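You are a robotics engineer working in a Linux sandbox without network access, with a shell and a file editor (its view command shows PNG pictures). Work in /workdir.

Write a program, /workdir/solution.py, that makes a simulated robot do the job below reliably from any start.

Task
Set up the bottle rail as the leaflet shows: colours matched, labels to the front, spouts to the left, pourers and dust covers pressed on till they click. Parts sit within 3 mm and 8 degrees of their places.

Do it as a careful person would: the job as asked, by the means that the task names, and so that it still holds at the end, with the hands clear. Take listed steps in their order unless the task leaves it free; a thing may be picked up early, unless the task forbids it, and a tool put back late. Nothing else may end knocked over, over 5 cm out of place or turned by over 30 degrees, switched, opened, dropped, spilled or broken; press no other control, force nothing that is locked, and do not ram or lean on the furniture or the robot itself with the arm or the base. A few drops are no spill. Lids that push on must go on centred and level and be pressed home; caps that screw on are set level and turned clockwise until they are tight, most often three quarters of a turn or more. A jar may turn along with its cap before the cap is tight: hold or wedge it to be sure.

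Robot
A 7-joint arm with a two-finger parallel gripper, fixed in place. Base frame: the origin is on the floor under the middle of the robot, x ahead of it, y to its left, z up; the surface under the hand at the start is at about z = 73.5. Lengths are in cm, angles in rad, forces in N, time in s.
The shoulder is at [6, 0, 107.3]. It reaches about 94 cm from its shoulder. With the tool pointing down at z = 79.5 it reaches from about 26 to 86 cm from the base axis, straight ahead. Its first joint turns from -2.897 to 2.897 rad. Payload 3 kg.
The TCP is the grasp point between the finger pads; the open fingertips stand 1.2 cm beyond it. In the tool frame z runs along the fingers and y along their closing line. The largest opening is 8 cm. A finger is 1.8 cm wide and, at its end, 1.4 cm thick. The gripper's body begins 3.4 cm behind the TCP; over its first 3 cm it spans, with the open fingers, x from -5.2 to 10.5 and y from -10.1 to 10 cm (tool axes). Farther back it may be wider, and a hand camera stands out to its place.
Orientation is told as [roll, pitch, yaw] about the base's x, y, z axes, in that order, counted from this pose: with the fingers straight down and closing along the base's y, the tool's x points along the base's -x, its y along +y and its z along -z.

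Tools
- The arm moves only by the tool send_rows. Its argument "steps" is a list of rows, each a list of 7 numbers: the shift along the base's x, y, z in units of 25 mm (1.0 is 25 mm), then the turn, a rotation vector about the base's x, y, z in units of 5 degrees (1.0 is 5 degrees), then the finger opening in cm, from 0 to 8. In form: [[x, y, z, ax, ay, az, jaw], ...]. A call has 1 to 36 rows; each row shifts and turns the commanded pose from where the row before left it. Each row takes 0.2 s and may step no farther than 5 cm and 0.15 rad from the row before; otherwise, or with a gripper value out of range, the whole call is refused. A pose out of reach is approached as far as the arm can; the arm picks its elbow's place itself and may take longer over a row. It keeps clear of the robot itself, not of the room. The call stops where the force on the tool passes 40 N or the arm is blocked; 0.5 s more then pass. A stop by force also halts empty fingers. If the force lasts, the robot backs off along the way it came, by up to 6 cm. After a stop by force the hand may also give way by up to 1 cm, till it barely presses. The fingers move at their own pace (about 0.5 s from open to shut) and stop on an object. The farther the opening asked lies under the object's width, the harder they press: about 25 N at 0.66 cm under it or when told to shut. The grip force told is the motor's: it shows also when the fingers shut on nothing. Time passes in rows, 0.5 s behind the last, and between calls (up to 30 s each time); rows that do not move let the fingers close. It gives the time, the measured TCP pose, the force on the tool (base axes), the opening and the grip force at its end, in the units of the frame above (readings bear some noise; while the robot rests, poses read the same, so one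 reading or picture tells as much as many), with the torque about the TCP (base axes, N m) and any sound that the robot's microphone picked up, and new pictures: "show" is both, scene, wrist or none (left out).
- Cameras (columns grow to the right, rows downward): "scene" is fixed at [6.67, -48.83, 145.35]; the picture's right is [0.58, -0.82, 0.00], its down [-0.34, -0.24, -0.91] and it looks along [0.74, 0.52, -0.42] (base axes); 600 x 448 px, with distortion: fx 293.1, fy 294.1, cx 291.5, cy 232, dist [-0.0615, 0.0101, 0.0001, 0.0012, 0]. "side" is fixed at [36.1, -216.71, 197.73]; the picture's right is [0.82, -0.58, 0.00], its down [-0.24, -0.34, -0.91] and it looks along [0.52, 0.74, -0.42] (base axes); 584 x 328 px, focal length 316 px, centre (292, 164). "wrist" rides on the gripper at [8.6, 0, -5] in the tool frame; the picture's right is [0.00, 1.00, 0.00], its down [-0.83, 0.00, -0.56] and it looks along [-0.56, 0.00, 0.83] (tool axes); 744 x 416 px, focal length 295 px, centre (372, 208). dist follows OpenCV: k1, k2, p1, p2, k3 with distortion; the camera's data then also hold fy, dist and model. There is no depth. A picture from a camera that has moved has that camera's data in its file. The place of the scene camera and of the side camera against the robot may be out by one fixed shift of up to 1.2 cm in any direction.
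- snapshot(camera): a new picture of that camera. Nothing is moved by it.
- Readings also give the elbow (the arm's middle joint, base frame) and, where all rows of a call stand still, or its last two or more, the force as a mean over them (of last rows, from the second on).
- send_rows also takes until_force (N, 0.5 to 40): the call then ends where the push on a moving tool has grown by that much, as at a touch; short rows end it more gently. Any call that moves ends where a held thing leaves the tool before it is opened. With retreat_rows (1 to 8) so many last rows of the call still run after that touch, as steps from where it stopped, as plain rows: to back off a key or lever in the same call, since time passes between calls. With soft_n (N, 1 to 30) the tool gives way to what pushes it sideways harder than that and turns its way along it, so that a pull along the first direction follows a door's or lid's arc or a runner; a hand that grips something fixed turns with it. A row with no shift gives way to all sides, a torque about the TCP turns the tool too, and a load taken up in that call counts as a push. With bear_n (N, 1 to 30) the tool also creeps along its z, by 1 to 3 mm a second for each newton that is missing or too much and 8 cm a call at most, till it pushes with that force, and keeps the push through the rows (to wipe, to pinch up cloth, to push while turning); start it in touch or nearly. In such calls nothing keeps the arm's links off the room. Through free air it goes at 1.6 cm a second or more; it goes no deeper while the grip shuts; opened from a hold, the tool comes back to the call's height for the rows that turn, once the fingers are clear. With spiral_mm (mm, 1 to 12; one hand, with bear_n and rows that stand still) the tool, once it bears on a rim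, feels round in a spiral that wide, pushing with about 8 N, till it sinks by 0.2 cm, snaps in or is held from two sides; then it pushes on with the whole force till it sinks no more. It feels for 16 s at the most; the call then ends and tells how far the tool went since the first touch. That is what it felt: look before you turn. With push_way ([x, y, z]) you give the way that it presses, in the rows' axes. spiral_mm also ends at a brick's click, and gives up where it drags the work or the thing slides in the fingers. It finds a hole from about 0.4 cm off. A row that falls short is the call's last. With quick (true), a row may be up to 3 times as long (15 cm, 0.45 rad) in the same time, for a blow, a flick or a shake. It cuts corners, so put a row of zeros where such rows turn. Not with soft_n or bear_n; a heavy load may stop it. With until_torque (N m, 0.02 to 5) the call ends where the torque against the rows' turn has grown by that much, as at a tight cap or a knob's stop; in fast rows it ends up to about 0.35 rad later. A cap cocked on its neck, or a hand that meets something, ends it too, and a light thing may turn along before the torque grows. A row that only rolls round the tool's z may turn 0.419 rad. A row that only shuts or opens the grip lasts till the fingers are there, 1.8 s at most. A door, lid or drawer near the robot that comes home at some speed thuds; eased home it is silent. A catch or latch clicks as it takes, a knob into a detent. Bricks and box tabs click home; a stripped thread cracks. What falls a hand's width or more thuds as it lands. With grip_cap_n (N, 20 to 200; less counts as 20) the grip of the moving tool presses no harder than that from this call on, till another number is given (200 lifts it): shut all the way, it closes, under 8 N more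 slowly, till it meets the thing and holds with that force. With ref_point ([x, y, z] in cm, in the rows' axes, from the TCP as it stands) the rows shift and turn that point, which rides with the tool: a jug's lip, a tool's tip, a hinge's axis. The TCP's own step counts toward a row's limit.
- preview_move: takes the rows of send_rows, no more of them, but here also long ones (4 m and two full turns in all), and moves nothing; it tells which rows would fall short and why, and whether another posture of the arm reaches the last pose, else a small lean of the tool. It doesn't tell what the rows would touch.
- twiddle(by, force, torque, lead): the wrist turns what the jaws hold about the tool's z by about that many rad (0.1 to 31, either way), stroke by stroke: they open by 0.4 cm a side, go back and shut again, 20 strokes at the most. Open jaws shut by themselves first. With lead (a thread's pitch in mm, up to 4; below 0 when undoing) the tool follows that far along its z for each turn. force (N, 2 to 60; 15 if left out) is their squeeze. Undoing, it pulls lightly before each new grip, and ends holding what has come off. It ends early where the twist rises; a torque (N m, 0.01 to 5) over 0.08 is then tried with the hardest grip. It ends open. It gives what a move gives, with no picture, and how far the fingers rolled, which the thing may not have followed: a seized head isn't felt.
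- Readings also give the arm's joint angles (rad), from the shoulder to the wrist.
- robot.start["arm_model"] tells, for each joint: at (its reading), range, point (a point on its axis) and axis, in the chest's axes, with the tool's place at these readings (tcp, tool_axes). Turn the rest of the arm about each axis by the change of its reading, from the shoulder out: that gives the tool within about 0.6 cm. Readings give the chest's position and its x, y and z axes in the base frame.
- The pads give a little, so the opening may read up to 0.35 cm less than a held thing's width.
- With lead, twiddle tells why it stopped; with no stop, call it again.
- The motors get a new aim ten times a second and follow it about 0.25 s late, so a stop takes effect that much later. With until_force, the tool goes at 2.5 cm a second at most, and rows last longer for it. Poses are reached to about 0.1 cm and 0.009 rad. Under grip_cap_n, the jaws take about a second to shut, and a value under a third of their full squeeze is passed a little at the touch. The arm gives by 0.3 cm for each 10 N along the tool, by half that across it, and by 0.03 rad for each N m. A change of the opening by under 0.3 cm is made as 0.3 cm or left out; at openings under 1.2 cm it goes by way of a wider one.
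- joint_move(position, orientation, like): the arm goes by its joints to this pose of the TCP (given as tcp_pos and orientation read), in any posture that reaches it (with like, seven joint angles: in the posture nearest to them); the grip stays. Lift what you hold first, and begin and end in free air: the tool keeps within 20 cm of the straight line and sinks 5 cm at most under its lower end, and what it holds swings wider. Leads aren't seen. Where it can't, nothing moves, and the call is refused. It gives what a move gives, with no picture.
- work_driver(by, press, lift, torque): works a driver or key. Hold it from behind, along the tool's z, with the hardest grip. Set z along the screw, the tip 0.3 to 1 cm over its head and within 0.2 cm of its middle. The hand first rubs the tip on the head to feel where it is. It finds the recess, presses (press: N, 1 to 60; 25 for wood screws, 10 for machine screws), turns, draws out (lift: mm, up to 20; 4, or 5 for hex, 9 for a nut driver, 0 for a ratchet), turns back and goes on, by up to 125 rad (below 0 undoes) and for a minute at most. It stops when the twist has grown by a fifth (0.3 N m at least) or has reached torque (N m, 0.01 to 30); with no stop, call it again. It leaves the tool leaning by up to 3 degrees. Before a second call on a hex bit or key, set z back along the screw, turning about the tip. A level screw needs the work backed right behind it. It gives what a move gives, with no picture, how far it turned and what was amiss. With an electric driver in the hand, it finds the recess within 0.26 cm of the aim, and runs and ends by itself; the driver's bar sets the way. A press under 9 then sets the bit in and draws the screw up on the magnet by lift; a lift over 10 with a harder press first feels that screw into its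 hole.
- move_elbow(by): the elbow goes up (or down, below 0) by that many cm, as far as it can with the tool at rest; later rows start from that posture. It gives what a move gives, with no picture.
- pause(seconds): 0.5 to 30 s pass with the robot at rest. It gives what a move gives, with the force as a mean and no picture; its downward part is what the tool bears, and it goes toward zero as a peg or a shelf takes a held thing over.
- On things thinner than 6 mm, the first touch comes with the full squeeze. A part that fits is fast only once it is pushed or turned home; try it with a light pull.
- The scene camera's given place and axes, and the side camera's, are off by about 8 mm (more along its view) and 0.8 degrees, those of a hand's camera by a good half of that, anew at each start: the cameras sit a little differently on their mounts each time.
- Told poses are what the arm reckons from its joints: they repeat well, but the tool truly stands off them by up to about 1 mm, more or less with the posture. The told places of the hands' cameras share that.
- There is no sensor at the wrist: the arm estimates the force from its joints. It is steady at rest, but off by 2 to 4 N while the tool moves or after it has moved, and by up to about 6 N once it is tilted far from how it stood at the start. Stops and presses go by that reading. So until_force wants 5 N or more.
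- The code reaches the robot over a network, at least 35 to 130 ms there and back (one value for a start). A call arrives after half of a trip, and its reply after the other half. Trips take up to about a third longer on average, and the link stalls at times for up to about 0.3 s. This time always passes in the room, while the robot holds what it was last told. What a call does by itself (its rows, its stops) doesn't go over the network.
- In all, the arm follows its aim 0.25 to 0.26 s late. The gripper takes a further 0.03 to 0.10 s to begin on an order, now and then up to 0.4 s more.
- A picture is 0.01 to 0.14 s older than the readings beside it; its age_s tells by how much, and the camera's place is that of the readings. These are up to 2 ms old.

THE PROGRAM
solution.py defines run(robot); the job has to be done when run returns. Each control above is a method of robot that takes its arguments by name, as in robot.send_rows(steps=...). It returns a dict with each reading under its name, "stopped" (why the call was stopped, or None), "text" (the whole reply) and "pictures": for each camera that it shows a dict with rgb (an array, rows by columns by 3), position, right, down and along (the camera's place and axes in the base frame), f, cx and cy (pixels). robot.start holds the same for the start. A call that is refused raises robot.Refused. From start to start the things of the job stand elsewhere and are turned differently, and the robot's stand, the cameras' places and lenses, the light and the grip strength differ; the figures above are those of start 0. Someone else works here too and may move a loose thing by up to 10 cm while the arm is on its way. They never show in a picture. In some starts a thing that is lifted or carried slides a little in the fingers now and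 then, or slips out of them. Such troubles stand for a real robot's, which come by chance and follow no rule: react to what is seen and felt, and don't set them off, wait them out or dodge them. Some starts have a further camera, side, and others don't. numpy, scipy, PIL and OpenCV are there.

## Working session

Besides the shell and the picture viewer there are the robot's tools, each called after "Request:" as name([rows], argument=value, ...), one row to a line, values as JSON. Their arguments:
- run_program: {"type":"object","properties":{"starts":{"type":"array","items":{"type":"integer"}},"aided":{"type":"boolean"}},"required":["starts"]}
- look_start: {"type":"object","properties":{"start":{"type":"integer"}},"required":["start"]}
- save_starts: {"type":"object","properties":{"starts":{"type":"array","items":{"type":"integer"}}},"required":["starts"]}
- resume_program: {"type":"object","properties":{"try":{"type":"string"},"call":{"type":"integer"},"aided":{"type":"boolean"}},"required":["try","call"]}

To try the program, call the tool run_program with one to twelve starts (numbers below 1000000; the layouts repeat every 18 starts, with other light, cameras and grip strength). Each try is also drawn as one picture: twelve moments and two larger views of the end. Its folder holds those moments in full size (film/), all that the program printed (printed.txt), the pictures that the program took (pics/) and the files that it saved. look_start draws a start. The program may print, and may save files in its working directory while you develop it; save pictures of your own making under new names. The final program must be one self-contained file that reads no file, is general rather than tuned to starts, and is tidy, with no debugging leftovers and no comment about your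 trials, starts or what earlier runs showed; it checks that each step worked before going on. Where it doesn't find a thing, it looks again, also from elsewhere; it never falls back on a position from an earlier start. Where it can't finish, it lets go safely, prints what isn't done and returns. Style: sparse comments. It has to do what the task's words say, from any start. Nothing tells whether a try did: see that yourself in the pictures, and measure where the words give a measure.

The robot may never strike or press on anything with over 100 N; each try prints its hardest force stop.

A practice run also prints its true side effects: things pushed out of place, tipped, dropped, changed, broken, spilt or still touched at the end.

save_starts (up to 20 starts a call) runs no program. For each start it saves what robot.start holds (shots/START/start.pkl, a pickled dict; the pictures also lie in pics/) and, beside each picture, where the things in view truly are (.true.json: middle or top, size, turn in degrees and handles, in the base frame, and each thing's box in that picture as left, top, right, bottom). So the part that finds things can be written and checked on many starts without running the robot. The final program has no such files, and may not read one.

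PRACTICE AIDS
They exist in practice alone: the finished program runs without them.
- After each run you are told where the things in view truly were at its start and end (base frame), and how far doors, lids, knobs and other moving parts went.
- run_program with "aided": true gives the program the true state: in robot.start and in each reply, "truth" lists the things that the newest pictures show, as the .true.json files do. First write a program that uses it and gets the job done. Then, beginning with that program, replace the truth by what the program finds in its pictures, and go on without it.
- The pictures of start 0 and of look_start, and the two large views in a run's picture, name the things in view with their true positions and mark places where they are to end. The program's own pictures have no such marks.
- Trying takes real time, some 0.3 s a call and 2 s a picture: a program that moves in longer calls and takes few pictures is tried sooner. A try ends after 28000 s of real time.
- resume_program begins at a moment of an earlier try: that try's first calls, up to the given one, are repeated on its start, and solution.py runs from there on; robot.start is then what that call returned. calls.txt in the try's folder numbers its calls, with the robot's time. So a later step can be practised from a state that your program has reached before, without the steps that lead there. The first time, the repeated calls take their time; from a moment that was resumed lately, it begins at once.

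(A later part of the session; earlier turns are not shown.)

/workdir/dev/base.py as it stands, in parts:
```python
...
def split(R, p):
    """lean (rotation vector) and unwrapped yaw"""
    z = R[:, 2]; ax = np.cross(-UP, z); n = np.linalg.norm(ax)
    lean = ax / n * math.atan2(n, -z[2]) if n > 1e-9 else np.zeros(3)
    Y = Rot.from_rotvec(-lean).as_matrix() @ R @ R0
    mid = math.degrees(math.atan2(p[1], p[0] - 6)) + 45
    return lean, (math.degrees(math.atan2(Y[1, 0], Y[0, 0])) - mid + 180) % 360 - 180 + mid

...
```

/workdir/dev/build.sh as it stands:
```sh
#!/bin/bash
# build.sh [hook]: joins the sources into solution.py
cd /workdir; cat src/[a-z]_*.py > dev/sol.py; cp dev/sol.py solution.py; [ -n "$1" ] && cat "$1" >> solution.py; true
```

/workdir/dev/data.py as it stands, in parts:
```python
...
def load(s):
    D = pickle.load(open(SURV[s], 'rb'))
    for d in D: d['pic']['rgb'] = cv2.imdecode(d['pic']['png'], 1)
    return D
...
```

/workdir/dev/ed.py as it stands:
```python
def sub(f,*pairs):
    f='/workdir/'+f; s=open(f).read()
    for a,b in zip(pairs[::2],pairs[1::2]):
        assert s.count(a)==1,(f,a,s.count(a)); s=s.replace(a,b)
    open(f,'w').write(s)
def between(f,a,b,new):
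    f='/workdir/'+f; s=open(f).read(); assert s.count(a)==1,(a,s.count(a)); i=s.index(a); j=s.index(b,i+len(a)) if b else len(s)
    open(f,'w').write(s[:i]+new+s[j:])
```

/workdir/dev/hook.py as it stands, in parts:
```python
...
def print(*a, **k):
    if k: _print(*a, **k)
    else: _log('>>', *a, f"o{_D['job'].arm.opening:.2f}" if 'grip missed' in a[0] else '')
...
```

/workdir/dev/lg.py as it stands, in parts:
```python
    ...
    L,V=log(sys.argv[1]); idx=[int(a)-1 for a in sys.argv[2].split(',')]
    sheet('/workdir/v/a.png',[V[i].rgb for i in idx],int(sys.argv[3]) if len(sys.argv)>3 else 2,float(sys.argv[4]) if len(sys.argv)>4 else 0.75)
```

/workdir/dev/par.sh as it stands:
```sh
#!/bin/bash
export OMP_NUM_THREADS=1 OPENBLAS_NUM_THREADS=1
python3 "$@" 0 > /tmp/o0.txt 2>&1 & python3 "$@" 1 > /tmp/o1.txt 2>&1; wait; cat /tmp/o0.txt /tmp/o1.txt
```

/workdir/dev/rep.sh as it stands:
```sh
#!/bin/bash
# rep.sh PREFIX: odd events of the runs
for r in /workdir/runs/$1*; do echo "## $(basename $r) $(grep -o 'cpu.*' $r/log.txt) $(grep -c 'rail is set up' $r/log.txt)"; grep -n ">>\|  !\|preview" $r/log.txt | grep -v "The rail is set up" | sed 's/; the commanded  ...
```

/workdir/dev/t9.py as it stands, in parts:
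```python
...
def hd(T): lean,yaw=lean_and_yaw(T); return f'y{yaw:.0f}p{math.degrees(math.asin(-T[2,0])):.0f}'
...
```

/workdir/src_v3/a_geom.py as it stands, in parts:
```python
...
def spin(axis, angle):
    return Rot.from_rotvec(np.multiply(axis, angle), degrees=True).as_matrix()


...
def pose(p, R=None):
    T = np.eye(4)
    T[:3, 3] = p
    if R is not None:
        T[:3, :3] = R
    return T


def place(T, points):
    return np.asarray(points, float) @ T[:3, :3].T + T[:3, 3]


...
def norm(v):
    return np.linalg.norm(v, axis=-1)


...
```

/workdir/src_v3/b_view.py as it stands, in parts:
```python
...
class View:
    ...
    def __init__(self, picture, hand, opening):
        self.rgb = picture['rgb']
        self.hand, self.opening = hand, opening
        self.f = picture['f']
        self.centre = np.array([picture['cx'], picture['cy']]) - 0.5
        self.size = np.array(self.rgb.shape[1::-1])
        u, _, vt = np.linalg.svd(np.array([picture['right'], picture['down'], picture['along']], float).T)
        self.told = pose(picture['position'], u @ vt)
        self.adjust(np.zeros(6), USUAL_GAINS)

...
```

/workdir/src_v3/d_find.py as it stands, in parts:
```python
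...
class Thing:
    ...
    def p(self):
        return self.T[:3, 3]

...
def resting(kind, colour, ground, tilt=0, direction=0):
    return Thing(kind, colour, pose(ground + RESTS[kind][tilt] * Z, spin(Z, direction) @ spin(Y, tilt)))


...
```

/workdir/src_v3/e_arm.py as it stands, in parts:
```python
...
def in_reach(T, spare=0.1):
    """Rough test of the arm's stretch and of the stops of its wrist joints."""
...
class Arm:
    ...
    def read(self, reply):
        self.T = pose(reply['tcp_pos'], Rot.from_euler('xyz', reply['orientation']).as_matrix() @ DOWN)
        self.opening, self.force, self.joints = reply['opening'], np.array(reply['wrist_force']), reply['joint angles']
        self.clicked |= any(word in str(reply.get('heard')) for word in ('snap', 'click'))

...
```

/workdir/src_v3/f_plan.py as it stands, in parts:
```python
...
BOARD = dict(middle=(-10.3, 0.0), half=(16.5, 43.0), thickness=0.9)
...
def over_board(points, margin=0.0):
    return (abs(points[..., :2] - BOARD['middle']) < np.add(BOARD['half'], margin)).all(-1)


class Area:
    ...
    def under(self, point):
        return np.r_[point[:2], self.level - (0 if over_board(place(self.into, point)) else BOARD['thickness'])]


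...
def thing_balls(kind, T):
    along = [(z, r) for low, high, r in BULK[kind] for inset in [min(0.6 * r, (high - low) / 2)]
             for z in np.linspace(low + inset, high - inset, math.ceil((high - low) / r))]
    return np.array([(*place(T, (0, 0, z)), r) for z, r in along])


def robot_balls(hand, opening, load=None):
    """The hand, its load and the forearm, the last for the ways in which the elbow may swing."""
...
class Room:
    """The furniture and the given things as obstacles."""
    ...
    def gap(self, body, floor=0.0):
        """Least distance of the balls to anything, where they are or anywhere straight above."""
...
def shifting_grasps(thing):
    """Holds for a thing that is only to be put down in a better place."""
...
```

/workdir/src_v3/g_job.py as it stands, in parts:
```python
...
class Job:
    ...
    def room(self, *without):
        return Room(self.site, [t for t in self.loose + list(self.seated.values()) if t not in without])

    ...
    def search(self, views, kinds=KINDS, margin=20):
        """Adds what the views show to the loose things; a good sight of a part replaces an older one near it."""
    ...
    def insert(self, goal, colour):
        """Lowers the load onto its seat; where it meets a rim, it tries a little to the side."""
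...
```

View /workdir/runs/029_start190/film.png

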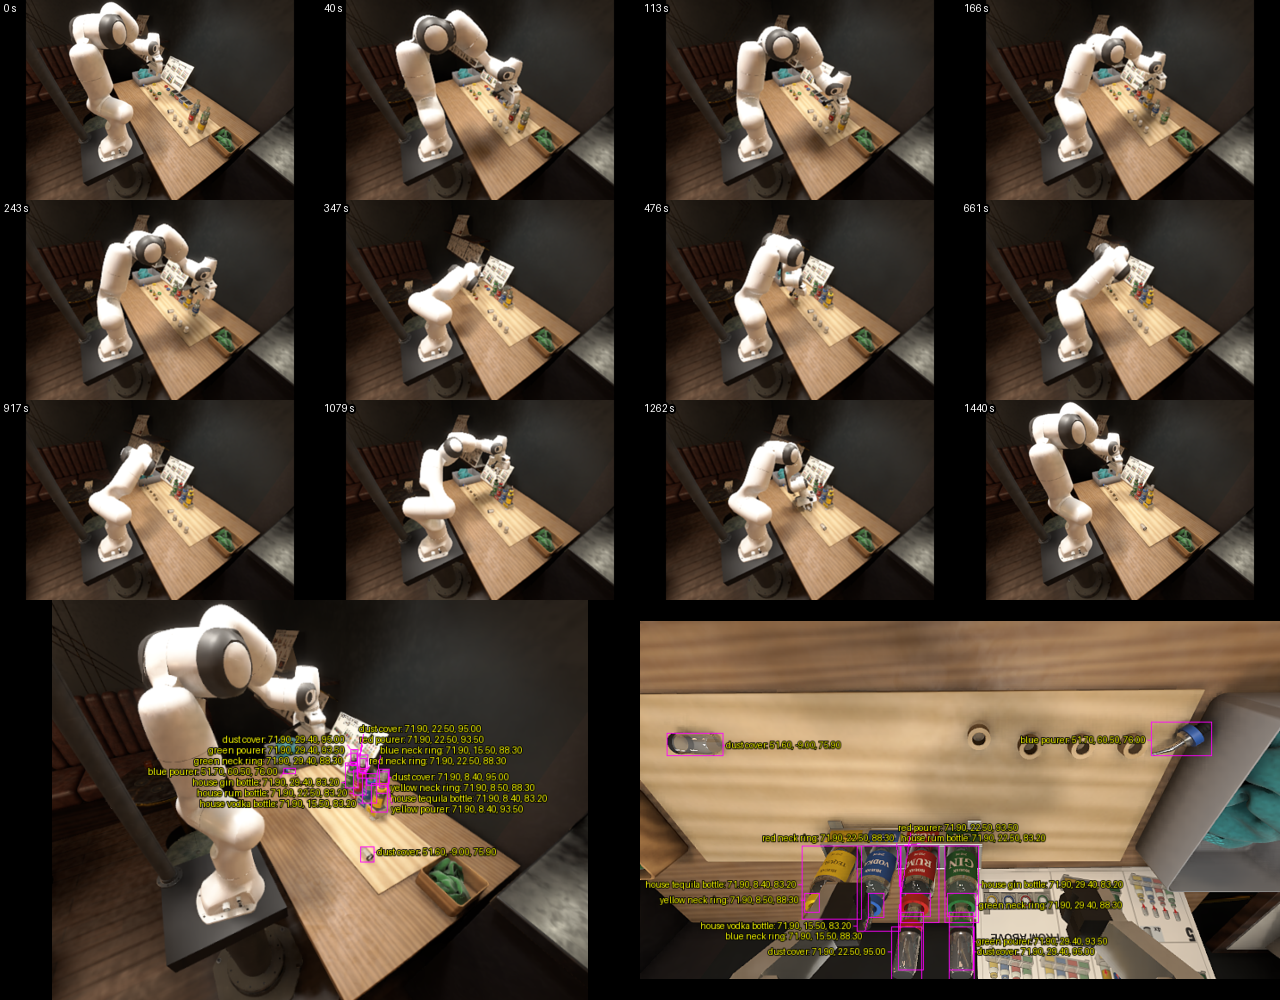

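```bash
cd /workdir/dev; cat > crop.py <<'E'
"""crop.py RUN x y z [max]: crops of the wrist pictures round a point"""
import sys,glob,json,numpy as np,cv2
run=sys.argv[1]; p=np.array(sys.argv[2:5],float); out=[]
for f in sorted(glob.glob(f'/workdir/runs/{run}/pics/*_wrist.json')):
    c=json.load(open(f)); q=np.array([c['right'],c['down'],c['along']])@(p-c['position'])
    if q[2]<3 or np.linalg.norm(q)>float(sys.argv[6]) if len(sys.argv)>6 else q[2]<3: continue
    u=q[:2]/q[2]*c['f']+[c['cx'],c['cy']]
    if not(20<u[0]<724 and 20<u[1]<396): continue
    im=cv2.imread(f.replace('.json','.png')); r=7/q[2]*c['f']
    M=np.array([[105/r,0,105-u[0]*105/r],[0,105/r,105-u[1]*105/r]]); im=cv2.warpAffine(im,M,(210,210))
    cv2.putText(im,f.split('/')[-1][:3]+f" {np.degrees(np.arctan2(c['right'][1],c['right'][0])):.0f}",(2,14),0,0.5,(0,255,255),1); out.append(im)
n=int(sys.argv[5]) if len(sys.argv)>5 else 24
print(len(out)); out=[out[i] for i in np.linspace(0,len(out)-1,min(n,len(out))).astype(int)]
out+=[0*out[0]]*(-len(out)%6)
cv2.imwrite('/workdir/v/a.png',np.vstack([np.hstack(out[i:i+6]) for i in range(0,len(out),6)]))
E
python crop.py 029_start190 51.5 60.3 76 24 32
```

```text
46
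```

View /workdir/v/a.png

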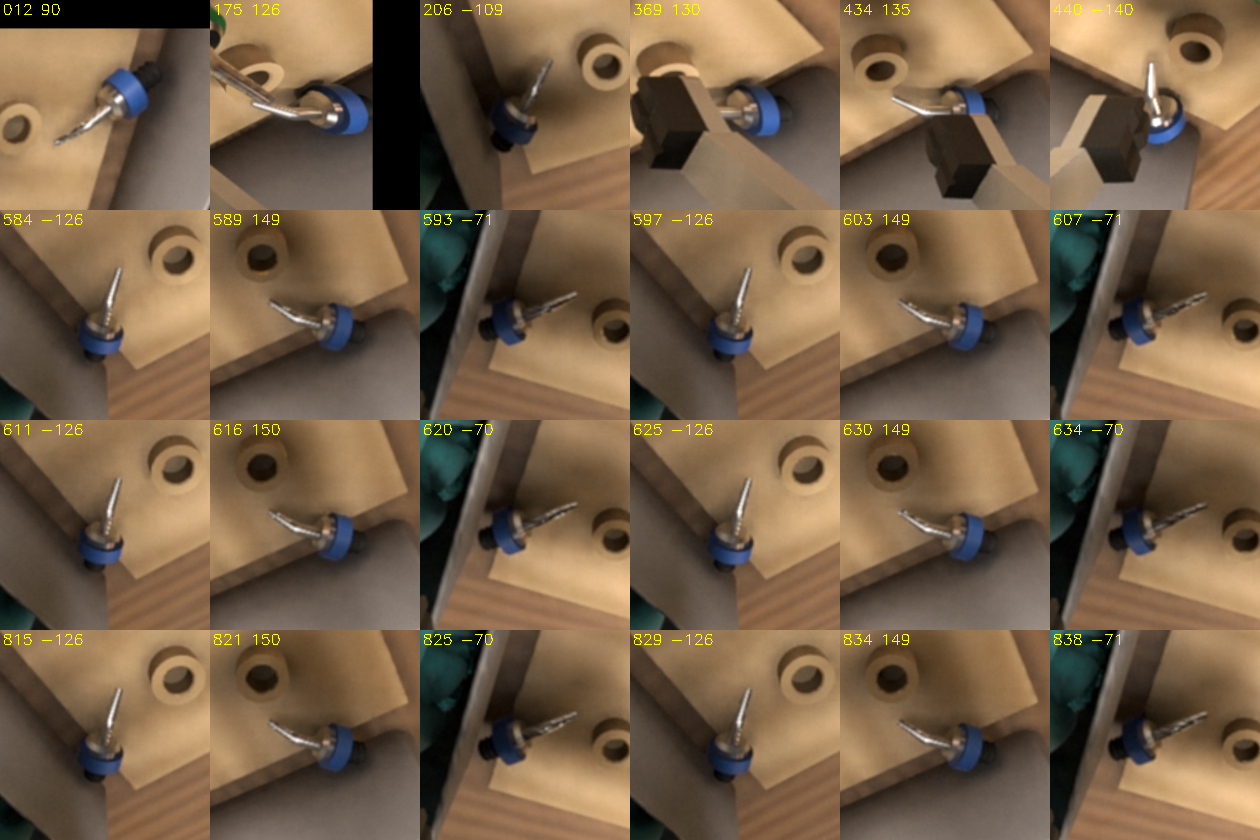

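```bash
cd /workdir; grep -A3 "inspect blue pourer.*L" runs/0{1,2}*_start{10,118,136}/log.txt 2>/dev/null | cut -c1-220 | head -40; dev/build.sh dev/hook.py
```

```text
runs/021_start118/log.txt:[452 v104] inspect blue pourer [50.69 61.61 76.04] -47L90 m0.64 err [0.   0.   0.04] tilt 90
runs/021_start118/log.txt-[452 v104]   plan None
runs/021_start118/log.txt-[453 v104]   plan [52.24 59.86 76.35] yaw 118 pitch 24 open 2.8 -> [63.82 52.96 76.35] yaw 105 pitch 24
runs/021_start118/log.txt-[460 v105] >> blue pourer: the fingers met something
--
runs/021_start118/log.txt:[473 v111] inspect blue pourer [50.72 61.67 76.04] -44L90 m0.60 err [-0.    0.03  0.04] tilt 90
runs/021_start118/log.txt-[473 v111]   plan None
runs/021_start118/log.txt-[474 v111]   plan [49.96 60.55 77.9 ] yaw 236 pitch -36 open 2.5 -> [61.81 52.04 77.9 ] yaw 130 pitch -36
runs/021_start118/log.txt-[485 v112]   picked 0.87 held [-0.06  0.05  2.38]
--
runs/021_start118/log.txt:[493 v114] inspect blue pourer [63.21 51.16 76.04] -135L90 m0.67 err [-0.04 -0.    0.04] tilt 90
runs/021_start118/log.txt-[494 v114]   plan [63.05 51.   76.3 ] yaw 225 pitch -42 open 4.8 -> [71.52 15.51 92.24] yaw -0 pitch 48
runs/021_start118/log.txt-[505 v115]   picked 3.08 held [0.03 0.03 0.36]
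runs/021_start118/log.txt-[508 v116]   load err [-0.08  0.05 -0.06] tilt 1 dyaw 23 | moved [ 0.14 -0.02 -0.03] [-0.2  0.4  0.1] m0.61
--
runs/022_start136/log.txt:[473 v107] inspect blue pourer [50.78 61.32 76.2 ] -50L90 m0.49 err [ 0.04 -0.32  0.2 ] tilt 90
runs/022_start136/log.txt-[473 v107]   plan None
runs/022_start136/log.txt-[474 v107]   plan [52.32 59.44 76.52] yaw 115 pitch 24 open 2.8 -> [60.69 45.7  76.52] yaw 15 pitch 24
runs/022_start136/log.txt-[484 v108]   picked 0.67 held [-2.03  0.56  1.24]
--
runs/022_start136/log.txt:[492 v110] inspect blue pourer [63.2  46.27 76.2 ] -164L90 m0.55 err [ 0.06 -0.14  0.2 ] tilt 90
runs/022_start136/log.txt-[493 v110]   plan [62.98 46.21 76.46] yaw 196 pitch -42 open 4.8 -> [71.53 15.47 92.41] yaw -1 pitch 48
runs/022_start136/log.txt-[504 v111]   picked 3.07 held [-0.01 -0.02  0.35]
runs/022_start136/log.txt-[507 v112]   load err [-0.08 -0.13  0.11] tilt 0 dyaw 21 | moved [ 0.18 -0.02 -0.01] [ 0.4  0.9 -0.4] m0.55
```

Request:
run_program(starts=[190,191,195], aided=true)

```text
start 190: the program ran to its end; ended at 1464 s after 800 calls; force stops 0; side effects: none; picture: runs/030_start190/film.png
truly, at the start (base frame, cm): house gin bottle middle [69.0, -13.0, 82.6], turned -78.0 degrees; green neck ring middle [58.8, 39.3, 75.0], turned 108.0 degrees; house rum bottle middle [60.5, -8.0, 82.6], turned -110.0 degrees; red neck ring middle [73.3, 48.2, 75.0], turned -173.0 degrees; house vodka bottle middle [69.0, -3.0, 82.6], turned -65.0 degrees; blue neck ring middle [71.9, 41.7, 75.0], turned -15.0 degrees; house tequila bottle middle [60.5, -18.0, 82.6], turned -98.0 degrees; yellow neck ring middle [63.1, 59.0, 75.0], turned -75.0 degrees; green pourer middle [52.5, 47.0, 78.2],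 turned -50.0 degrees; dust cover middle [53.0, 9.9, 75.9], turned 73.0 degrees; red pourer middle [51.0, 32.0, 78.2], turned -150.0 degrees; dust cover middle [51.0, 1.0, 76.9], turned -90.0 degrees; blue pourer middle [51.4, 60.1, 76.0], turned -47.0 degrees; dust cover middle [51.0, -6.0, 76.9], turned -90.0 degrees; yellow pourer middle [52.5, 39.5, 78.2], turned -15.0 degrees; dust cover middle [51.0, -13.0, 76.9], turned -90.0 degrees
truly, at the end (base frame, cm): house gin bottle middle [71.8, 29.5, 83.2], turned -89.0 degrees; green neck ring middle [71.8, 29.4, 88.3], turned -113.0 degrees; house rum bottle middle [71.8, 22.5, 83.2], turned -90.0 degrees; red neck ring middle [71.8, 22.6, 88.3], turned -132.0 degrees; house vodka bottle middle [71.8, 15.4, 83.2], turned -90.0 degrees; blue neck ring middle [71.8, 15.4, 88.3], turned 76.0 degrees; house tequila bottle middle [71.7, 8.5, 83.2], turned -91.0 degrees; yellow neck ring middle [71.9, 8.4, 88.3], turned -109.0 degrees; green pourer middle [71.8, 29.5, 93.5], turned -89.0 degrees; dust cover middle [53.0, 9.9, 75.9], turned 73.0 degrees; red pourer middle [71.8, 22.5, 93.5], turned -87.0 degrees; dust cover middle [71.8, 29.5, 95.0], turned -99.0 degrees; blue pourer middle [51.7, 60.5, 76.0], turned 42.0 degrees; dust cover middle [71.8, 22.5, 95.0], turned -90.0 degrees; yellow pourer middle [71.7, 8.5, 93.5], turned -90.0 degrees; dust cover middle [71.7, 8.5, 95.0], turned 0.0 degrees

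start 191: the program ran to its end; ended at 1307 s after 797 calls; force stops 0; side effects: none; picture: runs/030_start191/film.png
truly, at the start (base frame, cm): house gin bottle middle [69.0, -18.0, 82.6], turned -78.0 degrees; green neck ring middle [61.5, 29.3, 75.0], turned 125.0 degrees; house rum bottle middle [60.5, -13.0, 82.6], turned -110.0 degrees; red neck ring middle [74.3, 50.6, 75.0], turned -152.0 degrees; house vodka bottle middle [69.0, -8.0, 82.6], turned -65.0 degrees; blue neck ring middle [61.3, 17.1, 75.0], turned 99.0 degrees; house tequila bottle middle [60.5, -23.0, 82.6], turned -98.0 degrees; yellow neck ring middle [64.1, 54.6, 75.0], turned -121.0 degrees; green pourer middle [52.5, 42.0, 78.2], turned -50.0 degrees; dust cover middle [50.6, 1.8, 75.9], turned -152.0 degrees; red pourer middle [51.0, 27.0, 78.2], turned -150.0 degrees; dust cover middle [51.0, -4.0, 76.9], turned -90.0 degrees; blue pourer middle [52.5, 49.5, 78.2], turned -70.0 degrees; dust cover middle [51.0, -11.0, 76.9], turned -90.0 degrees; yellow pourer middle [52.5, 34.5, 78.2], turned -15.0 degrees; dust cover middle [51.0, -18.0, 76.9], turned -90.0 degrees
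truly, at the end (base frame, cm): house gin bottle middle [71.8, 24.5, 83.2], turned -91.0 degrees; green neck ring middle [71.7, 24.5, 88.3], turned -146.0 degrees; house rum bottle middle [71.7, 17.5, 83.2], turned -90.0 degrees; red neck ring middle [71.7, 17.6, 88.3], turned -142.0 degrees; house vodka bottle middle [71.8, 10.5, 83.2], turned -91.0 degrees; blue neck ring middle [71.7, 10.5, 88.3], turned -172.0 degrees; house tequila bottle middle [71.9, 3.4, 83.2], turned -90.0 degrees; yellow neck ring middle [71.8, 3.5, 88.3], turned -147.0 degrees; green pourer middle [71.8, 24.5, 93.5], turned -91.0 degrees; dust cover middle [71.9, 3.4, 95.0], turned 38.0 degrees; red pourer middle [71.7, 17.5, 93.5], turned -84.0 degrees; dust cover middle [71.8, 24.5, 95.0], turned -139.0 degrees; blue pourer middle [71.8, 10.5, 93.5], turned -92.0 degrees; dust cover middle [71.7, 17.5, 95.0], turned -90.0 degrees; yellow pourer middle [71.9, 3.4, 93.5], turned -88.0 degrees; dust cover middle [71.8, 10.5, 95.0], turned -2.0 degrees

start 195: the program ran to its end; ended at 1492 s after 900 calls; force stops 0; side effects: none; picture: runs/030_start195/film.png
truly, at the start (base frame, cm): house gin bottle middle [69.0, -13.0, 82.6], turned -78.0 degrees; green neck ring middle [59.9, 49.8, 75.0], turned -28.0 degrees; house rum bottle middle [59.7, -6.8, 82.6], turned 62.0 degrees; red neck ring middle [73.3, 46.5, 75.0], turned 8.0 degrees; house vodka bottle middle [69.0, -3.0, 82.6], turned -65.0 degrees; blue neck ring middle [71.3, 39.0, 75.0], turned 21.0 degrees; house tequila bottle middle [60.5, -18.0, 82.6], turned -98.0 degrees; yellow neck ring middle [66.2, 56.9, 75.0], turned -10.0 degrees; green pourer middle [52.5, 47.0, 78.2], turned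 -50.0 degrees; dust cover middle [48.9, 9.9, 75.9], turned -53.0 degrees; red pourer middle [51.0, 32.0, 78.2], turned -150.0 degrees; dust cover middle [51.0, 1.0, 76.9], turned -90.0 degrees; blue pourer middle [52.2, 58.3, 76.0], turned 155.0 degrees; dust cover middle [49.1, -6.1, 75.9], turned -17.0 degrees; yellow pourer middle [52.5, 39.5, 78.2], turned -15.0 degrees; dust cover middle [50.2, -12.4, 75.9], turned -51.0 degrees
truly, at the end (base frame, cm): house gin bottle middle [71.9, 29.6, 83.2], turned -90.0 degrees; green neck ring middle [71.8, 29.5, 88.3], turned -38.0 degrees; house rum bottle middle [71.8, 22.5, 83.2], turned -92.0 degrees; red neck ring middle [71.9, 22.5, 88.3], turned 95.0 degrees; house vodka bottle middle [71.7, 15.5, 83.2], turned -91.0 degrees; blue neck ring middle [71.7, 15.5, 88.3], turned 111.0 degrees; house tequila bottle middle [71.9, 8.6, 83.2], turned -89.0 degrees; yellow neck ring middle [71.9, 8.6, 88.3], turned -32.0 degrees; green pourer middle [71.9, 29.6, 93.5], turned -89.0 degrees; dust cover middle [71.8, 22.5, 95.0], turned -163.0 degrees; red pourer middle [71.8, 22.5, 93.5], turned -87.0 degrees; dust cover middle [71.9, 29.6, 95.0], turned -110.0 degrees; blue pourer middle [71.7, 15.5, 93.5], turned -90.0 degrees; dust cover middle [71.7, 15.5, 95.0], turned -178.0 degrees; yellow pourer middle [71.9, 8.6, 93.5], turned -90.0 degrees; dust cover middle [71.9, 8.6, 95.0], turned 110.0 degrees
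```

```bash
cd /workdir; dev/rep.sh 030 200 10; grep -A2 "inspect blue pourer.*L" runs/030_start190/log.txt | cut -c1-200 | head -8; grep -h "site" runs/030_start190/log.txt runs/021_start118/log.txt runs/022_start136/log.txt; grep -h "press" runs/030_start195/log.txt | cut -c1-260; python - <<'E'
import pickle
for r in ('030_start190','021_start118','022_start136'):
    L=pickle.load(open(f'/workdir/runs/{r}/log.pkl','rb')); last=None
    for i,v in enumerate(L['views'][:110]):
        for t in v['truth']:
            if t['name']=='blue pourer' and (t['centre'],t['yaw'])!=last: last=t['centre'],t['yaw']; print(r,i,t['centre'],t['yaw'],t['tilt'])
E
```

```text
## 030_start190 cpu 159 0
41:[187 v50] ! stopped in row 4: the held thing left the tool [] None [63.1, 58.9, 86.51] F [1.2, 0.5, -0.5] o 0.0 
42:[187 v50] >> yellow ring: it slipped out of the fingers 
53:[239 v62] >> blue ring: the grip missed o0.00
113:[563 v151] >> blue pourer: there is no room to take it 
118:[576 v157] >> blue pourer: there is no room to take it 
124:[589 v163] >> blue pourer: there is no room to take it 
129:[602 v169] >> blue pourer: there is no room to take it 
159:[719 v190] >> blue pourer: there is no room to take it 
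164:[732 v196] >> blue pourer: there is no room to take it 
179:[800 v213] >> Not done: pourer for the blue place, cover for the blue place 
## 030_start191 cpu 61 1
138:[625 v135] ! stopped in row 7: the held thing left the tool [] thud [50.01, 2.68, 93.51] F [0.6, 1.4, 1.3] o 0.0 
139:[625 v135] >> yellow cover: it slipped out of the fingers 
144:[652 v142] ! stopped in row 23: the held thing left the tool [] thud [61.45, 3.08, 103.46] F [1.4, -0.8, -2.0] o 0.0 
145:[652 v142] >> yellow cover: it slipped out of the fingers 
161:[729 v162] ! unwound [ 0.31 0.12 -0.08 1.79 0.01 1.23 0.23] [ 63.97 14.07 112.01]
## 030_start195 cpu 80 1
47:[214 v55] >> blue ring: the grip missed o0.00
163:[763 v157] ! unwound [ 0.29 0.12 -0.06 1.79 0.01 1.24 0.23] [ 64.03 13.97 112. ]
174:[807 v163] ! unwound [ 0.29 0.12 -0.06 1.79 0. 1.23 0.24] [ 64.04 13.98 112.06]
[563 v151] inspect blue pourer [51.08 62.   75.15] -48L90 m0.38 err [ 0.39  0.39 -0.85] tilt 90
[563 v151]   plan None
[563 v151]   plan None
--
[576 v157] inspect blue pourer [51.12 62.03 75.15] -48L90 m0.35 err [ 0.42  0.41 -0.85] tilt 90
[576 v157]   plan None
[576 v157]   plan None
--
[36 v18] site [71.85 18.87 74.45] -0.08 mount [ 0.22 -0.22 -0.08] [-0.19 -0.17 -0.46] 15 things
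[36 v18] site [71.71 19.01 74.44] 0.04 mount [ 0.03 -0.18  0.1 ] [-0.68 -0.07 -0.48] 16 things
[36 v18] site [71.76 18.87 74.6 ] -0.13 mount [ 0.05  0.17 -0.1 ] [-0.08  0.35 -0.39] 16 things
[331 v77]   press click 94.84*(-0,-1,-1) 94.83(0,-1,4) 94.82(0,-1,10) 94.80(-0,-1,15) 94.71(0,-0,18)
[390 v90]   press click 94.83*(0,-1,-2) 94.82(0,-1,3) 94.80(-0,-0,9) 94.70(-0,-2,13)
[454 v103]   press click 94.82*(-1,-1,-1) 94.81(-1,-1,4) 94.80(0,-0,10) 94.78(-1,-1,15) 94.69(-2,-1,19)
[568 v126]   press click 94.80*(2,0,-0) 94.78(2,-0,5) 94.77(2,-0,12) 94.67(2,-1,16)
[612 v135]   press click 96.25(1,2,5) 96.23(0,1,11) 96.22(0,-0,16) 96.15(1,1,20)
[686 v145]   press click 95.96*(0,-1,1) 95.98(0,-1,5) 95.97(1,-0,11) 95.85(-0,-2,15)
[755 v155]   press click 96.05*(1,-1,-0) 96.04(0,-1,5) 96.03(2,-1,10) 95.94(-0,-1,16)
[834 v165]   press click 96.12*(1,-0,-0) 96.10(0,-0,4) 96.08(1,0,11) 96.07(0,0,15) 95.97(1,0,19)
030_start190 0 [51.4, 60.1, 76.0] -47.0 90
030_start190 21 [51.7, 60.5, 76.0] 42.0 90
021_start118 0 [51.4, 60.1, 76.0] -47.0 90
021_start118 21 [51.7, 60.5, 76.0] 42.0 90
021_start118 105 [51.8, 60.6, 76.0] 46.0 90
022_start136 0 [51.4, 60.1, 76.0] -47.0 90
022_start136 21 [51.7, 60.5, 76.0] 42.0 90
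022_start136 108 [61.7, 46.0, 76.0] -75.0 90
```

```bash
cd /workdir/runs; grep -H -A1 "held thing left" 0{1,2,3}*/log.txt | grep -v "^--" | sed 's/; the commanded pose is now the measured one//; s/.log.txt//; s/send_rows stopped in//; s/: the held thing left the tool//; s/  */ /g' | paste - - | awk '{$1=$1};1' | sed 's/F \[[^]]*\]//' | cut -c1-170; sed -n 132,160p 030_start191/log.txt | cut -c1-240
```

```text
013_start13:[181 v50] ! row 14 [] thud [73.19, 41.01, 96.58]  o 0.0 013_start13-[181 v50] >> blue ring: the arm was stopped on its way
013_start7:[109 v33] ! row 4 [] None [60.46, -8.07, 98.85]  o 0.0 013_start7-[109 v33] >> red bottle: the arm was stopped on its way
015_start0:[435 v98] ! row 16 [] None [55.62, 34.16, 86.39]  o 0.0 015_start0-[435 v98] >> blue pourer: the arm was stopped on its way
016_start0:[43 v16] ! row 5 [] None [62.37, 46.15, 81.14]  o 0.0 016_start0-[44 v17] moved [62.37 46.15 81.14] o 0.0 F [-2.2 1.7 -2.6] ([60.7, 48.2, 76.0], 102.0, 90, [74
017_start1:[53 v21] ! row 4 [] None [65.58, -13.01, 98.46]  o 0.0 017_start1-[53 v21] >> red bottle: the arm was stopped on its way
017_start13:[79 v27] ! row 4 [] None [60.51, -18.11, 98.76]  o 0.0 017_start13-[79 v27] >> yellow bottle: the arm was stopped on its way
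017_start13:[106 v34] ! row 4 [] None [60.56, -18.35, 98.87]  o 0.0 017_start13-[106 v34] >> yellow bottle: the arm was stopped on its way
017_start13:[288 v74] ! row 6 [] thud [73.77, 55.31, 91.6]  o 0.0 017_start13-[288 v74] >> blue ring: the arm was stopped on its way
017_start13:[463 v113] ! row 14 [] thud [61.97, 38.39, 98.55]  o 0.0 017_start13-[463 v113] >> green pourer: the arm was stopped on its way
019_start4:[566 v117] ! row 4 [] None [50.85, 0.96, 87.5]  o 0.0 019_start4-[566 v117] >> red cover: the arm was stopped on its way
020_start13:[133 v39] ! row 4 [] None [68.97, -3.12, 99.14]  o 0.0 020_start13-[133 v39] >> blue bottle: it slipped out of the fingers
021_start120:[298 v73] ! row 7 [] thud [50.92, 31.76, 97.9]  o 0.0 021_start120-[298 v73] >> red pourer: it slipped out of the fingers
022_start127:[635 v137] ! row 4 [] None [55.87, -18.02, 88.1]  o 0.0 022_start127-[635 v137] >> blue cover: it slipped out of the fingers
022_start138:[133 v39] ! row 4 [] None [68.88, -13.0, 97.97]  o 0.0 022_start138-[133 v39] >> green bottle: it slipped out of the fingers
022_start138:[265 v67] ! row 15 [] thud [66.54, 39.27, 96.52]  o 0.0 022_start138-[265 v67] >> red ring: it slipped out of the fingers
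022_start142:[355 v81] ! row 7 [] None [52.65, 39.43, 98.43]  o 0.0 022_start142-[355 v81] >> yellow pourer: it slipped out of the fingers
023_start149:[53 v21] ! row 4 [] None [60.38, -28.02, 98.41]  o 0.0 023_start149-[53 v21] >> yellow bottle: it slipped out of the fingers
023_start149:[605 v132] ! row 19 [] thud [58.57, 6.83, 103.4]  o 0.0 023_start149-[605 v132] >> red cover: it slipped out of the fingers
023_start152:[81 v27] ! row 5 [] None [65.47, -17.89, 101.42]  o 0.0 023_start152-[81 v27] >> yellow bottle: it slipped out of the fingers
023_start152:[359 v85] ! row 13 [] thud [61.75, 27.96, 99.06]  o 0.0 023_start152-[359 v85] >> yellow pourer: it slipped out of the fingers
023_start152:[684 v153] ! row 9 [] thud [67.72, 46.85, 96.48]  o 0.0 023_start152-[684 v153] >> green pourer: it slipped out of the fingers
023_start152:[821 v180] ! row 4 [] None [55.94, 7.97, 87.46]  o 0.0 023_start152-[821 v180] >> green cover: it slipped out of the fingers
023_start158:[605 v135] ! row 5 [] None [50.95, 7.92, 89.48]  o 0.0 023_start158-[605 v135] >> green cover: it slipped out of the fingers
023_start161:[55 v21] ! row 4 [] None [60.41, -16.28, 97.44]  o 0.0 023_start161-[55 v21] >> red bottle: it slipped out of the fingers
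023_start161:[320 v79] ! row 15 [] thud [60.05, 15.17, 98.95]  o 0.0 023_start161-[320 v79] >> red pourer: it slipped out of the fingers
023_start161:[347 v86] ! row 24 [] None [53.8, 13.13, 78.98]  o 0.0 023_start161-[347 v86] >> red pourer: it slipped out of the fingers
030_start190:[187 v50] ! row 4 [] None [63.1, 58.9, 86.51]  o 0.0 030_start190-[187 v50] >> yellow ring: it slipped out of the fingers
030_start191:[625 v135] ! row 7 [] thud [50.01, 2.68, 93.51]  o 0.0 030_start191-[625 v135] >> yellow cover: it slipped out of the fingers
030_start191:[652 v142] ! row 23 [] thud [61.45, 3.08, 103.46]  o 0.0 030_start191-[652 v142] >> yellow cover: it slipped out of the fingers
[604 v131]   press click 96.40(-1,-0,6) 96.37(0,-0,13) 96.28(-1,-1,16)
[608 v132] inspect  cover [71.52 10.4  92.59] 89 m0.36 err [-0.28 -0.1   0.14] tilt 0
[608 v132] == advance cover blue True
[612 v134] inspect  cover [51.81 -0.6  76.08] 120L90 m0.38 err [-0.05 -0.18  0.18] tilt 90
[613 v134]   plan [49.96  2.65 76.34] yaw 120 pitch -42 open 4.6 -> [71.71  3.17 96.39] yaw 90 pitch 48
[624 v135]   picked 3.04 held [2.59 0.02 2.7 ]
[625 v135]    ! send_rows stopped in row 7: the held thing left the tool; the commanded pose is now the measured one [] thud [50.01, 2.68, 93.51] F [0.6, 1.4, 1.3] o 0.0 
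[625 v135] >> yellow cover: it slipped out of the fingers 
[635 v139] search Nc(52,-1L90|0.51)
[639 v141] inspect  cover [52.01 -0.7  76.08] 119L90 m0.40 err [-0.12 -0.16  0.18] tilt 90
[640 v141]   plan [50.2   2.57 76.34] yaw 119 pitch -42 open 4.6 -> [71.71  3.17 96.39] yaw 90 pitch 48
[651 v142]   picked 3.04 held [2.58 0.03 2.71]
[652 v142]    ! send_rows stopped in row 23: the held thing left the tool; the commanded pose is now the measured one [] thud [61.45, 3.08, 103.46] F [1.4, -0.8, -2.0] o 0.0 
[652 v142] >> yellow cover: it slipped out of the fingers 
[662 v146] search Nc(62,0L90|0.54)
[666 v148] inspect  cover [61.97  0.41 76.08] -106L90 m0.43 err [-0.15 -0.03  0.18] tilt 90
[666 v148]   plan None
[667 v148]   plan [61.18 -2.27 76.43] yaw 74 pitch -0 open 4.6 -> [58.34  4.38 76.43] yaw -60 pitch 0
[678 v149]   picked 3.01 held [-2.76  0.04  0.29]
[680 v149]   put_down  76.33*(1,-0,1)
[690 v153] inspect  cover [59.87  1.91 76.08] 122L90 m0.33 err [-0.09 -0.03  0.18] tilt 90
[698 v157] search Nc(60,2L90|0.56)
[702 v159] inspect  cover [59.86  1.89 76.08] 122L90 m0.35 err [-0.1  -0.04  0.18] tilt 90
[703 v159]   plan [57.87  5.06 76.34] yaw 122 pitch -42 open 4.6 -> [71.71  3.17 96.39] yaw 90 pitch 48
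[714 v160]   picked 3.04 held [2.5  0.07 2.67]
[716 v161]   load err [-0.02 -0.25  0.05] tilt 1 | moved [ 0.02 -0.01 -0.03] [ 0.1  0.7 -0.1]
[722 v161]   insert  98.16(2,-0,-2) 97.35(2,0,-2) 96.34*(2,0,-1)
[726 v162] inspect  cover [71.53  3.58 92.64] 90 m0.43 err [-0.17 -0.02 -0.01] tilt 0
[727 v162]   plan [71.53  3.58 96.24] yaw 30 pitch -0 open 4.8 -> [71.7   3.43 96.26] yaw 30 pitch -0
```

```bash
cd /workdir/dev; python - <<'E'
from ed import *
sub('src/f_plan.py',
"""        return np.r_[point[:2], self.level - (0 if over_board(place(self.into, point)) else BOARD['thickness'])]
""","""        \"\"\"The ground under a part; one that is on the table can't have its middle right at the board's edge.\"\"\"
        return np.r_[point[:2], self.level - (0 if over_board(place(self.into, point), 1.1) else BOARD['thickness'])]
""")
E
./build.sh; cat > t17.py <<'E'
"""room at the first sight of each lying pourer"""
import sys; sys.path.insert(0,'/workdir/dev')
from t11 import *
import re
seen={}
for f in sorted(glob.glob('/workdir/runs/0[23]*/log.txt')):
    txt=open(f).read(); s=int(f.split('start')[1].split('/')[0])%18
    m=re.search(r'site \[([^\]]*)\] (\S+)',txt); p=re.search(r'inspect blue pourer \[([^\]]*)\] (\S+)L90',txt)
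    if m and p:
        site=pose(np.array(m.group(1).split(),float),spin(Z,float(m.group(2)))); q=np.array(p.group(1).split(),float)
        if place(np.linalg.inv(site),q)[1]>36: seen.setdefault(s,[]).append((site,q,float(p.group(2))))
for s in sorted(seen)[int(sys.argv[1])::2]:
    for site,q,d in seen[s]:
        t=resting('pourer','blue',np.r_[q[:2],site[2,3]],90,d); room=Room(site,[])
        best={}
        for g in shifting_grasps(t):
            if in_reach(g.hand): best[g.width]=max(best.get(g.width,(-9,'')),(round(float(room.gap(robot_balls(g.hand,g.opening))),2),hd(g.hand)))
        print(s,place(np.linalg.inv(site),q)[:2],d,best,flush=True)
E
./par.sh t17.py | sort -n
```

```text
0 [-18.3  38.6] -165.0 {3.2: (-1.02, 'y210p-36'), 1.7: (-1.51, 'y210p-36'), 0.72: (-1.29, 'y30p24'), 1.04: (0.86, 'y95p-0')}
0 [-18.3  38.6] -165.0 {3.2: (-1.02, 'y210p-36'), 1.7: (-1.52, 'y210p-36'), 0.72: (-1.29, 'y30p24'), 1.04: (0.85, 'y95p-0')}
3 [-17.1  41.7] -26.0 {3.2: (-2.94, 'y-41p-36'), 1.7: (-3.75, 'y169p-0'), 0.72: (-1.93, 'y-41p-36'), 1.04: (1.42, 'y244p-36')}
3 [-17.1  41.9] -26.0 {3.2: (-3.07, 'y-41p-36'), 1.7: (-3.75, 'y169p-0'), 0.72: (-2.06, 'y-41p-36'), 1.04: (1.31, 'y244p-36')}
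3 [-17.2  41.7] -27.0 {3.2: (-2.8, 'y-42p-36'), 1.7: (-3.66, 'y-42p-36'), 0.72: (-1.75, 'y-42p-36'), 1.04: (1.33, 'y73p24')}
4 [-17.7  39.2] 132.0 {3.2: (0.02, 'y117p12'), 1.7: (-0.68, 'y132p-0'), 0.72: (0.02, 'y117p24'), 1.04: (0.94, 'y52p24')}
4 [-17.7  39.2] 135.0 {3.2: (-0.15, 'y120p12'), 1.7: (-0.62, 'y135p12'), 0.72: (-0.3, 'y120p24'), 1.04: (1.18, 'y55p24')}
4 [-17.8  39.2] 135.0 {3.2: (-0.08, 'y120p12'), 1.7: (-0.65, 'y135p12'), 0.72: (-0.34, 'y120p24'), 1.04: (1.17, 'y55p24')}
6 [-18.1  39.4] 147.0 {3.2: (-0.4, 'y132p24'), 1.7: (-0.57, 'y132p12'), 0.72: (-0.94, 'y-48p-36'), 1.04: (1.67, 'y67p12')}
6 [-18.5  38.7] 146.0 {3.2: (-0.34, 'y131p24'), 1.7: (-0.99, 'y146p12'), 0.72: (-0.86, 'y131p24'), 1.04: (0.99, 'y66p12')}
6 [-18.6  38.6] 146.0 {3.2: (-0.34, 'y131p24'), 1.7: (-1.03, 'y146p12'), 0.72: (-0.81, 'y131p24'), 1.04: (0.95, 'y66p12')}
8 [-19.   42.1] -35.0 {1.7: (-3.66, 'y130p12'), 1.04: (1.62, 'y245p-36'), 3.2: (-2.82, 'y130p24'), 0.72: (-1.5, 'y130p24')}
8 [-19.  42.] -34.0 {1.7: (-3.66, 'y131p12'), 1.04: (1.72, 'y246p-36'), 3.2: (-2.92, 'y131p24'), 0.72: (-4.05, 'y161p-12')}
8 [-19.5  41.2] -35.0 {3.2: (-2.03, 'y130p24'), 1.7: (-3.12, 'y130p24'), 0.72: (0.03, 'y-50p-36'), 1.04: (1.82, 'y245p-36')}
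8 [-19.5  41.3] -35.0 {3.2: (-2.09, 'y130p24'), 1.7: (-3.18, 'y130p24'), 0.72: (-0.03, 'y-50p-36'), 1.04: (1.85, 'y245p-36')}
9 [-18.9  40.3] -59.0 {3.2: (0.85, 'y106p24'), 1.7: (0.03, 'y106p24'), 0.72: (-0.16, 'y106p12'), 1.04: (0.15, 'y221p-36')}
9 [-18.9  40.3] -59.0 {3.2: (0.89, 'y106p24'), 1.7: (-0.02, 'y106p24'), 0.72: (-0.16, 'y106p12'), 1.04: (0.07, 'y221p-36')}
9 [-18.9  40.3] -60.0 {3.2: (0.79, 'y105p24'), 1.7: (-0.01, 'y105p24'), 0.72: (-0.16, 'y105p12'), 1.04: (-0.05, 'y220p-36')}
10 [-20.8  43.1] -48.0 {3.2: (-2.18, 'y117p24'), 1.7: (-3.59, 'y117p24'), 0.72: (-0.47, 'y117p24'), 1.04: (0.07, 'y232p-36')}
10 [-21.   42.6] -47.0 {3.2: (-1.81, 'y118p24'), 1.7: (-3.2, 'y118p24'), 0.72: (-0.13, 'y118p24'), 1.04: (0.59, 'y233p-36')}
10 [-21.1  42.4] -50.0 {3.2: (-1.21, 'y115p24'), 1.7: (-2.66, 'y115p24'), 0.72: (0.55, 'y115p24'), 1.04: (0.7, 'y230p-36')}
15 [-18.   39.2] 155.0 {3.2: (-0.54, 'y-40p-36'), 1.7: (-0.48, 'y140p24'), 0.72: (-1.49, 'y-40p-36'), 1.04: (1.58, 'y75p12')}
15 [-18.   39.2] 155.0 {3.2: (-0.56, 'y-40p-36'), 1.7: (-0.48, 'y140p24'), 0.72: (-1.47, 'y-40p-36'), 1.04: (1.56, 'y75p12')}
15 [-18.3  38.4] 156.0 {3.2: (-0.9, 'y-39p-36'), 1.7: (-0.92, 'y-39p-36'), 0.72: (-0.78, 'y-39p-36'), 1.04: (0.99, 'y76p12')}
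16 [-19.  41.] -65.0 {1.04: (-1.02, 'y215p-36'), 3.2: (0.7, 'y100p24'), 1.7: (-0.7, 'y100p24'), 0.72: (0.58, 'y100p12')}
16 [-19.1  41. ] -65.0 {1.04: (-0.98, 'y215p-36'), 3.2: (0.69, 'y100p24'), 1.7: (-0.67, 'y100p24'), 0.72: (0.54, 'y100p12')}
```

```bash
cd /workdir/dev; cat > t18.py <<'E'
"""room for a pourer that lies by the tub"""
import sys; sys.path.insert(0,'/workdir/dev')
from t11 import *
def best(site,t,others=()):
    room=Room(site,list(others)); b=(-9,None)
    for g in sorted(shifting_grasps(t),key=lambda g:g.cost):
        if in_reach(g.hand):
            gap=room.gap(robot_balls(g.hand,g.opening))
            if gap>b[0]: b=gap,g
            if gap>1: break
    return b
if __name__=='__main__':
  sh=np.array([(0,0,0),(5,0,0.)][int(sys.argv[1])]); site=pose(np.array([71.8,19,74.4])+sh); print(sh,'direction',*range(-180,180,15))
  n=bad=0
  for x,y in ((52,58),(52,59.3),(52,60.5),(56,59.3),(56,60.5)):
    o=''
    for d in range(-180,180,15):
        t=resting('pourer','blue',np.array([x,y,74.4])+sh-1.5*spin(Z,d)[:,0],90,d)
        if Room(site,[]).gap(thing_balls('pourer',t.T),-9)<-0.25 or t.p[1]>61.9: o+='    .'; continue
        g=best(site,t)[0]; o+=f'{g:5.1f}'; n+=1; bad+=g<0.3
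    print(x,f'{y:.1f}',o,flush=True)
  print(n,bad)
E
time ./par.sh t18.py
```

```text
[0 0 0] direction -180 -165 -150 -135 -120 -105 -90 -75 -60 -45 -30 -15 0 15 30 45 60 75 90 105 120 135 150 165
52 58.0   1.1  1.1  1.3  1.2    .    .    .    .    .    .  1.1  1.3  1.1  1.1  1.1    .    .    .    .    .    .    .    .  1.1
52 59.3   1.1  1.9  1.6  0.7  0.9    .    .    .  0.9  1.3  1.7  1.8  1.1  1.2  1.7  1.1  1.2    .    .    .  1.2  0.7  1.1  1.2
52 60.5   1.8  1.2  0.4  1.0    .    .    .    .    .  0.7  1.3  1.2  1.8  1.9  1.9  0.7    .    .    .    .    .  1.3  1.7  1.9
56 59.3   1.1  2.3  1.6  0.9  0.9  1.0  1.3  1.0  1.0  0.8  1.4  2.3  1.1  1.2  0.9  1.1  1.1  1.5  1.5  1.1  1.0  1.4  1.7  1.2
56 60.5   1.8  1.2  0.4  0.4    .    .    .    .    . -0.4  0.5  1.2  1.8  1.9  1.6  1.3    .    .    .    .    .  1.4  1.6  1.9
80 1
[5. 0. 0.] direction -180 -165 -150 -135 -120 -105 -90 -75 -60 -45 -30 -15 0 15 30 45 60 75 90 105 120 135 150 165
52 58.0   1.1  1.1  1.3  1.2    .    .    .    .    .    .  1.1  1.3  1.1  1.1  1.1    .    .    .    .    .    .    .    .  1.1
52 59.3   1.1  1.9  1.6  0.7  0.9    .    .    .  0.9  1.3  1.7  1.8  1.1  1.2  1.7  1.1  1.2    .    .    .  1.2  0.7  1.1  1.2
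52 60.5   1.8  1.2  0.4  1.0    .    .    .    .    .  0.7  1.3  1.2  1.8  1.9  1.9  0.7    .    .    .    .    .  1.3  1.7  1.9
56 59.3   1.1  2.3  1.6  0.9  0.9  1.0  1.3  1.0  1.0  0.8  1.4  2.3  1.1  1.2  0.9  1.1  1.1  1.5  1.5  1.1  1.0  1.3  1.7  1.2
56 60.5   1.8  1.2  0.4  0.4    .    .    .    .    . -0.8  0.5  1.2  1.8  1.9  1.6  1.3    .    .    .    .    .  1.1  1.6  1.9
80 1
real	0m5.643s
user	0m9.719s
sys	0m0.076s
```

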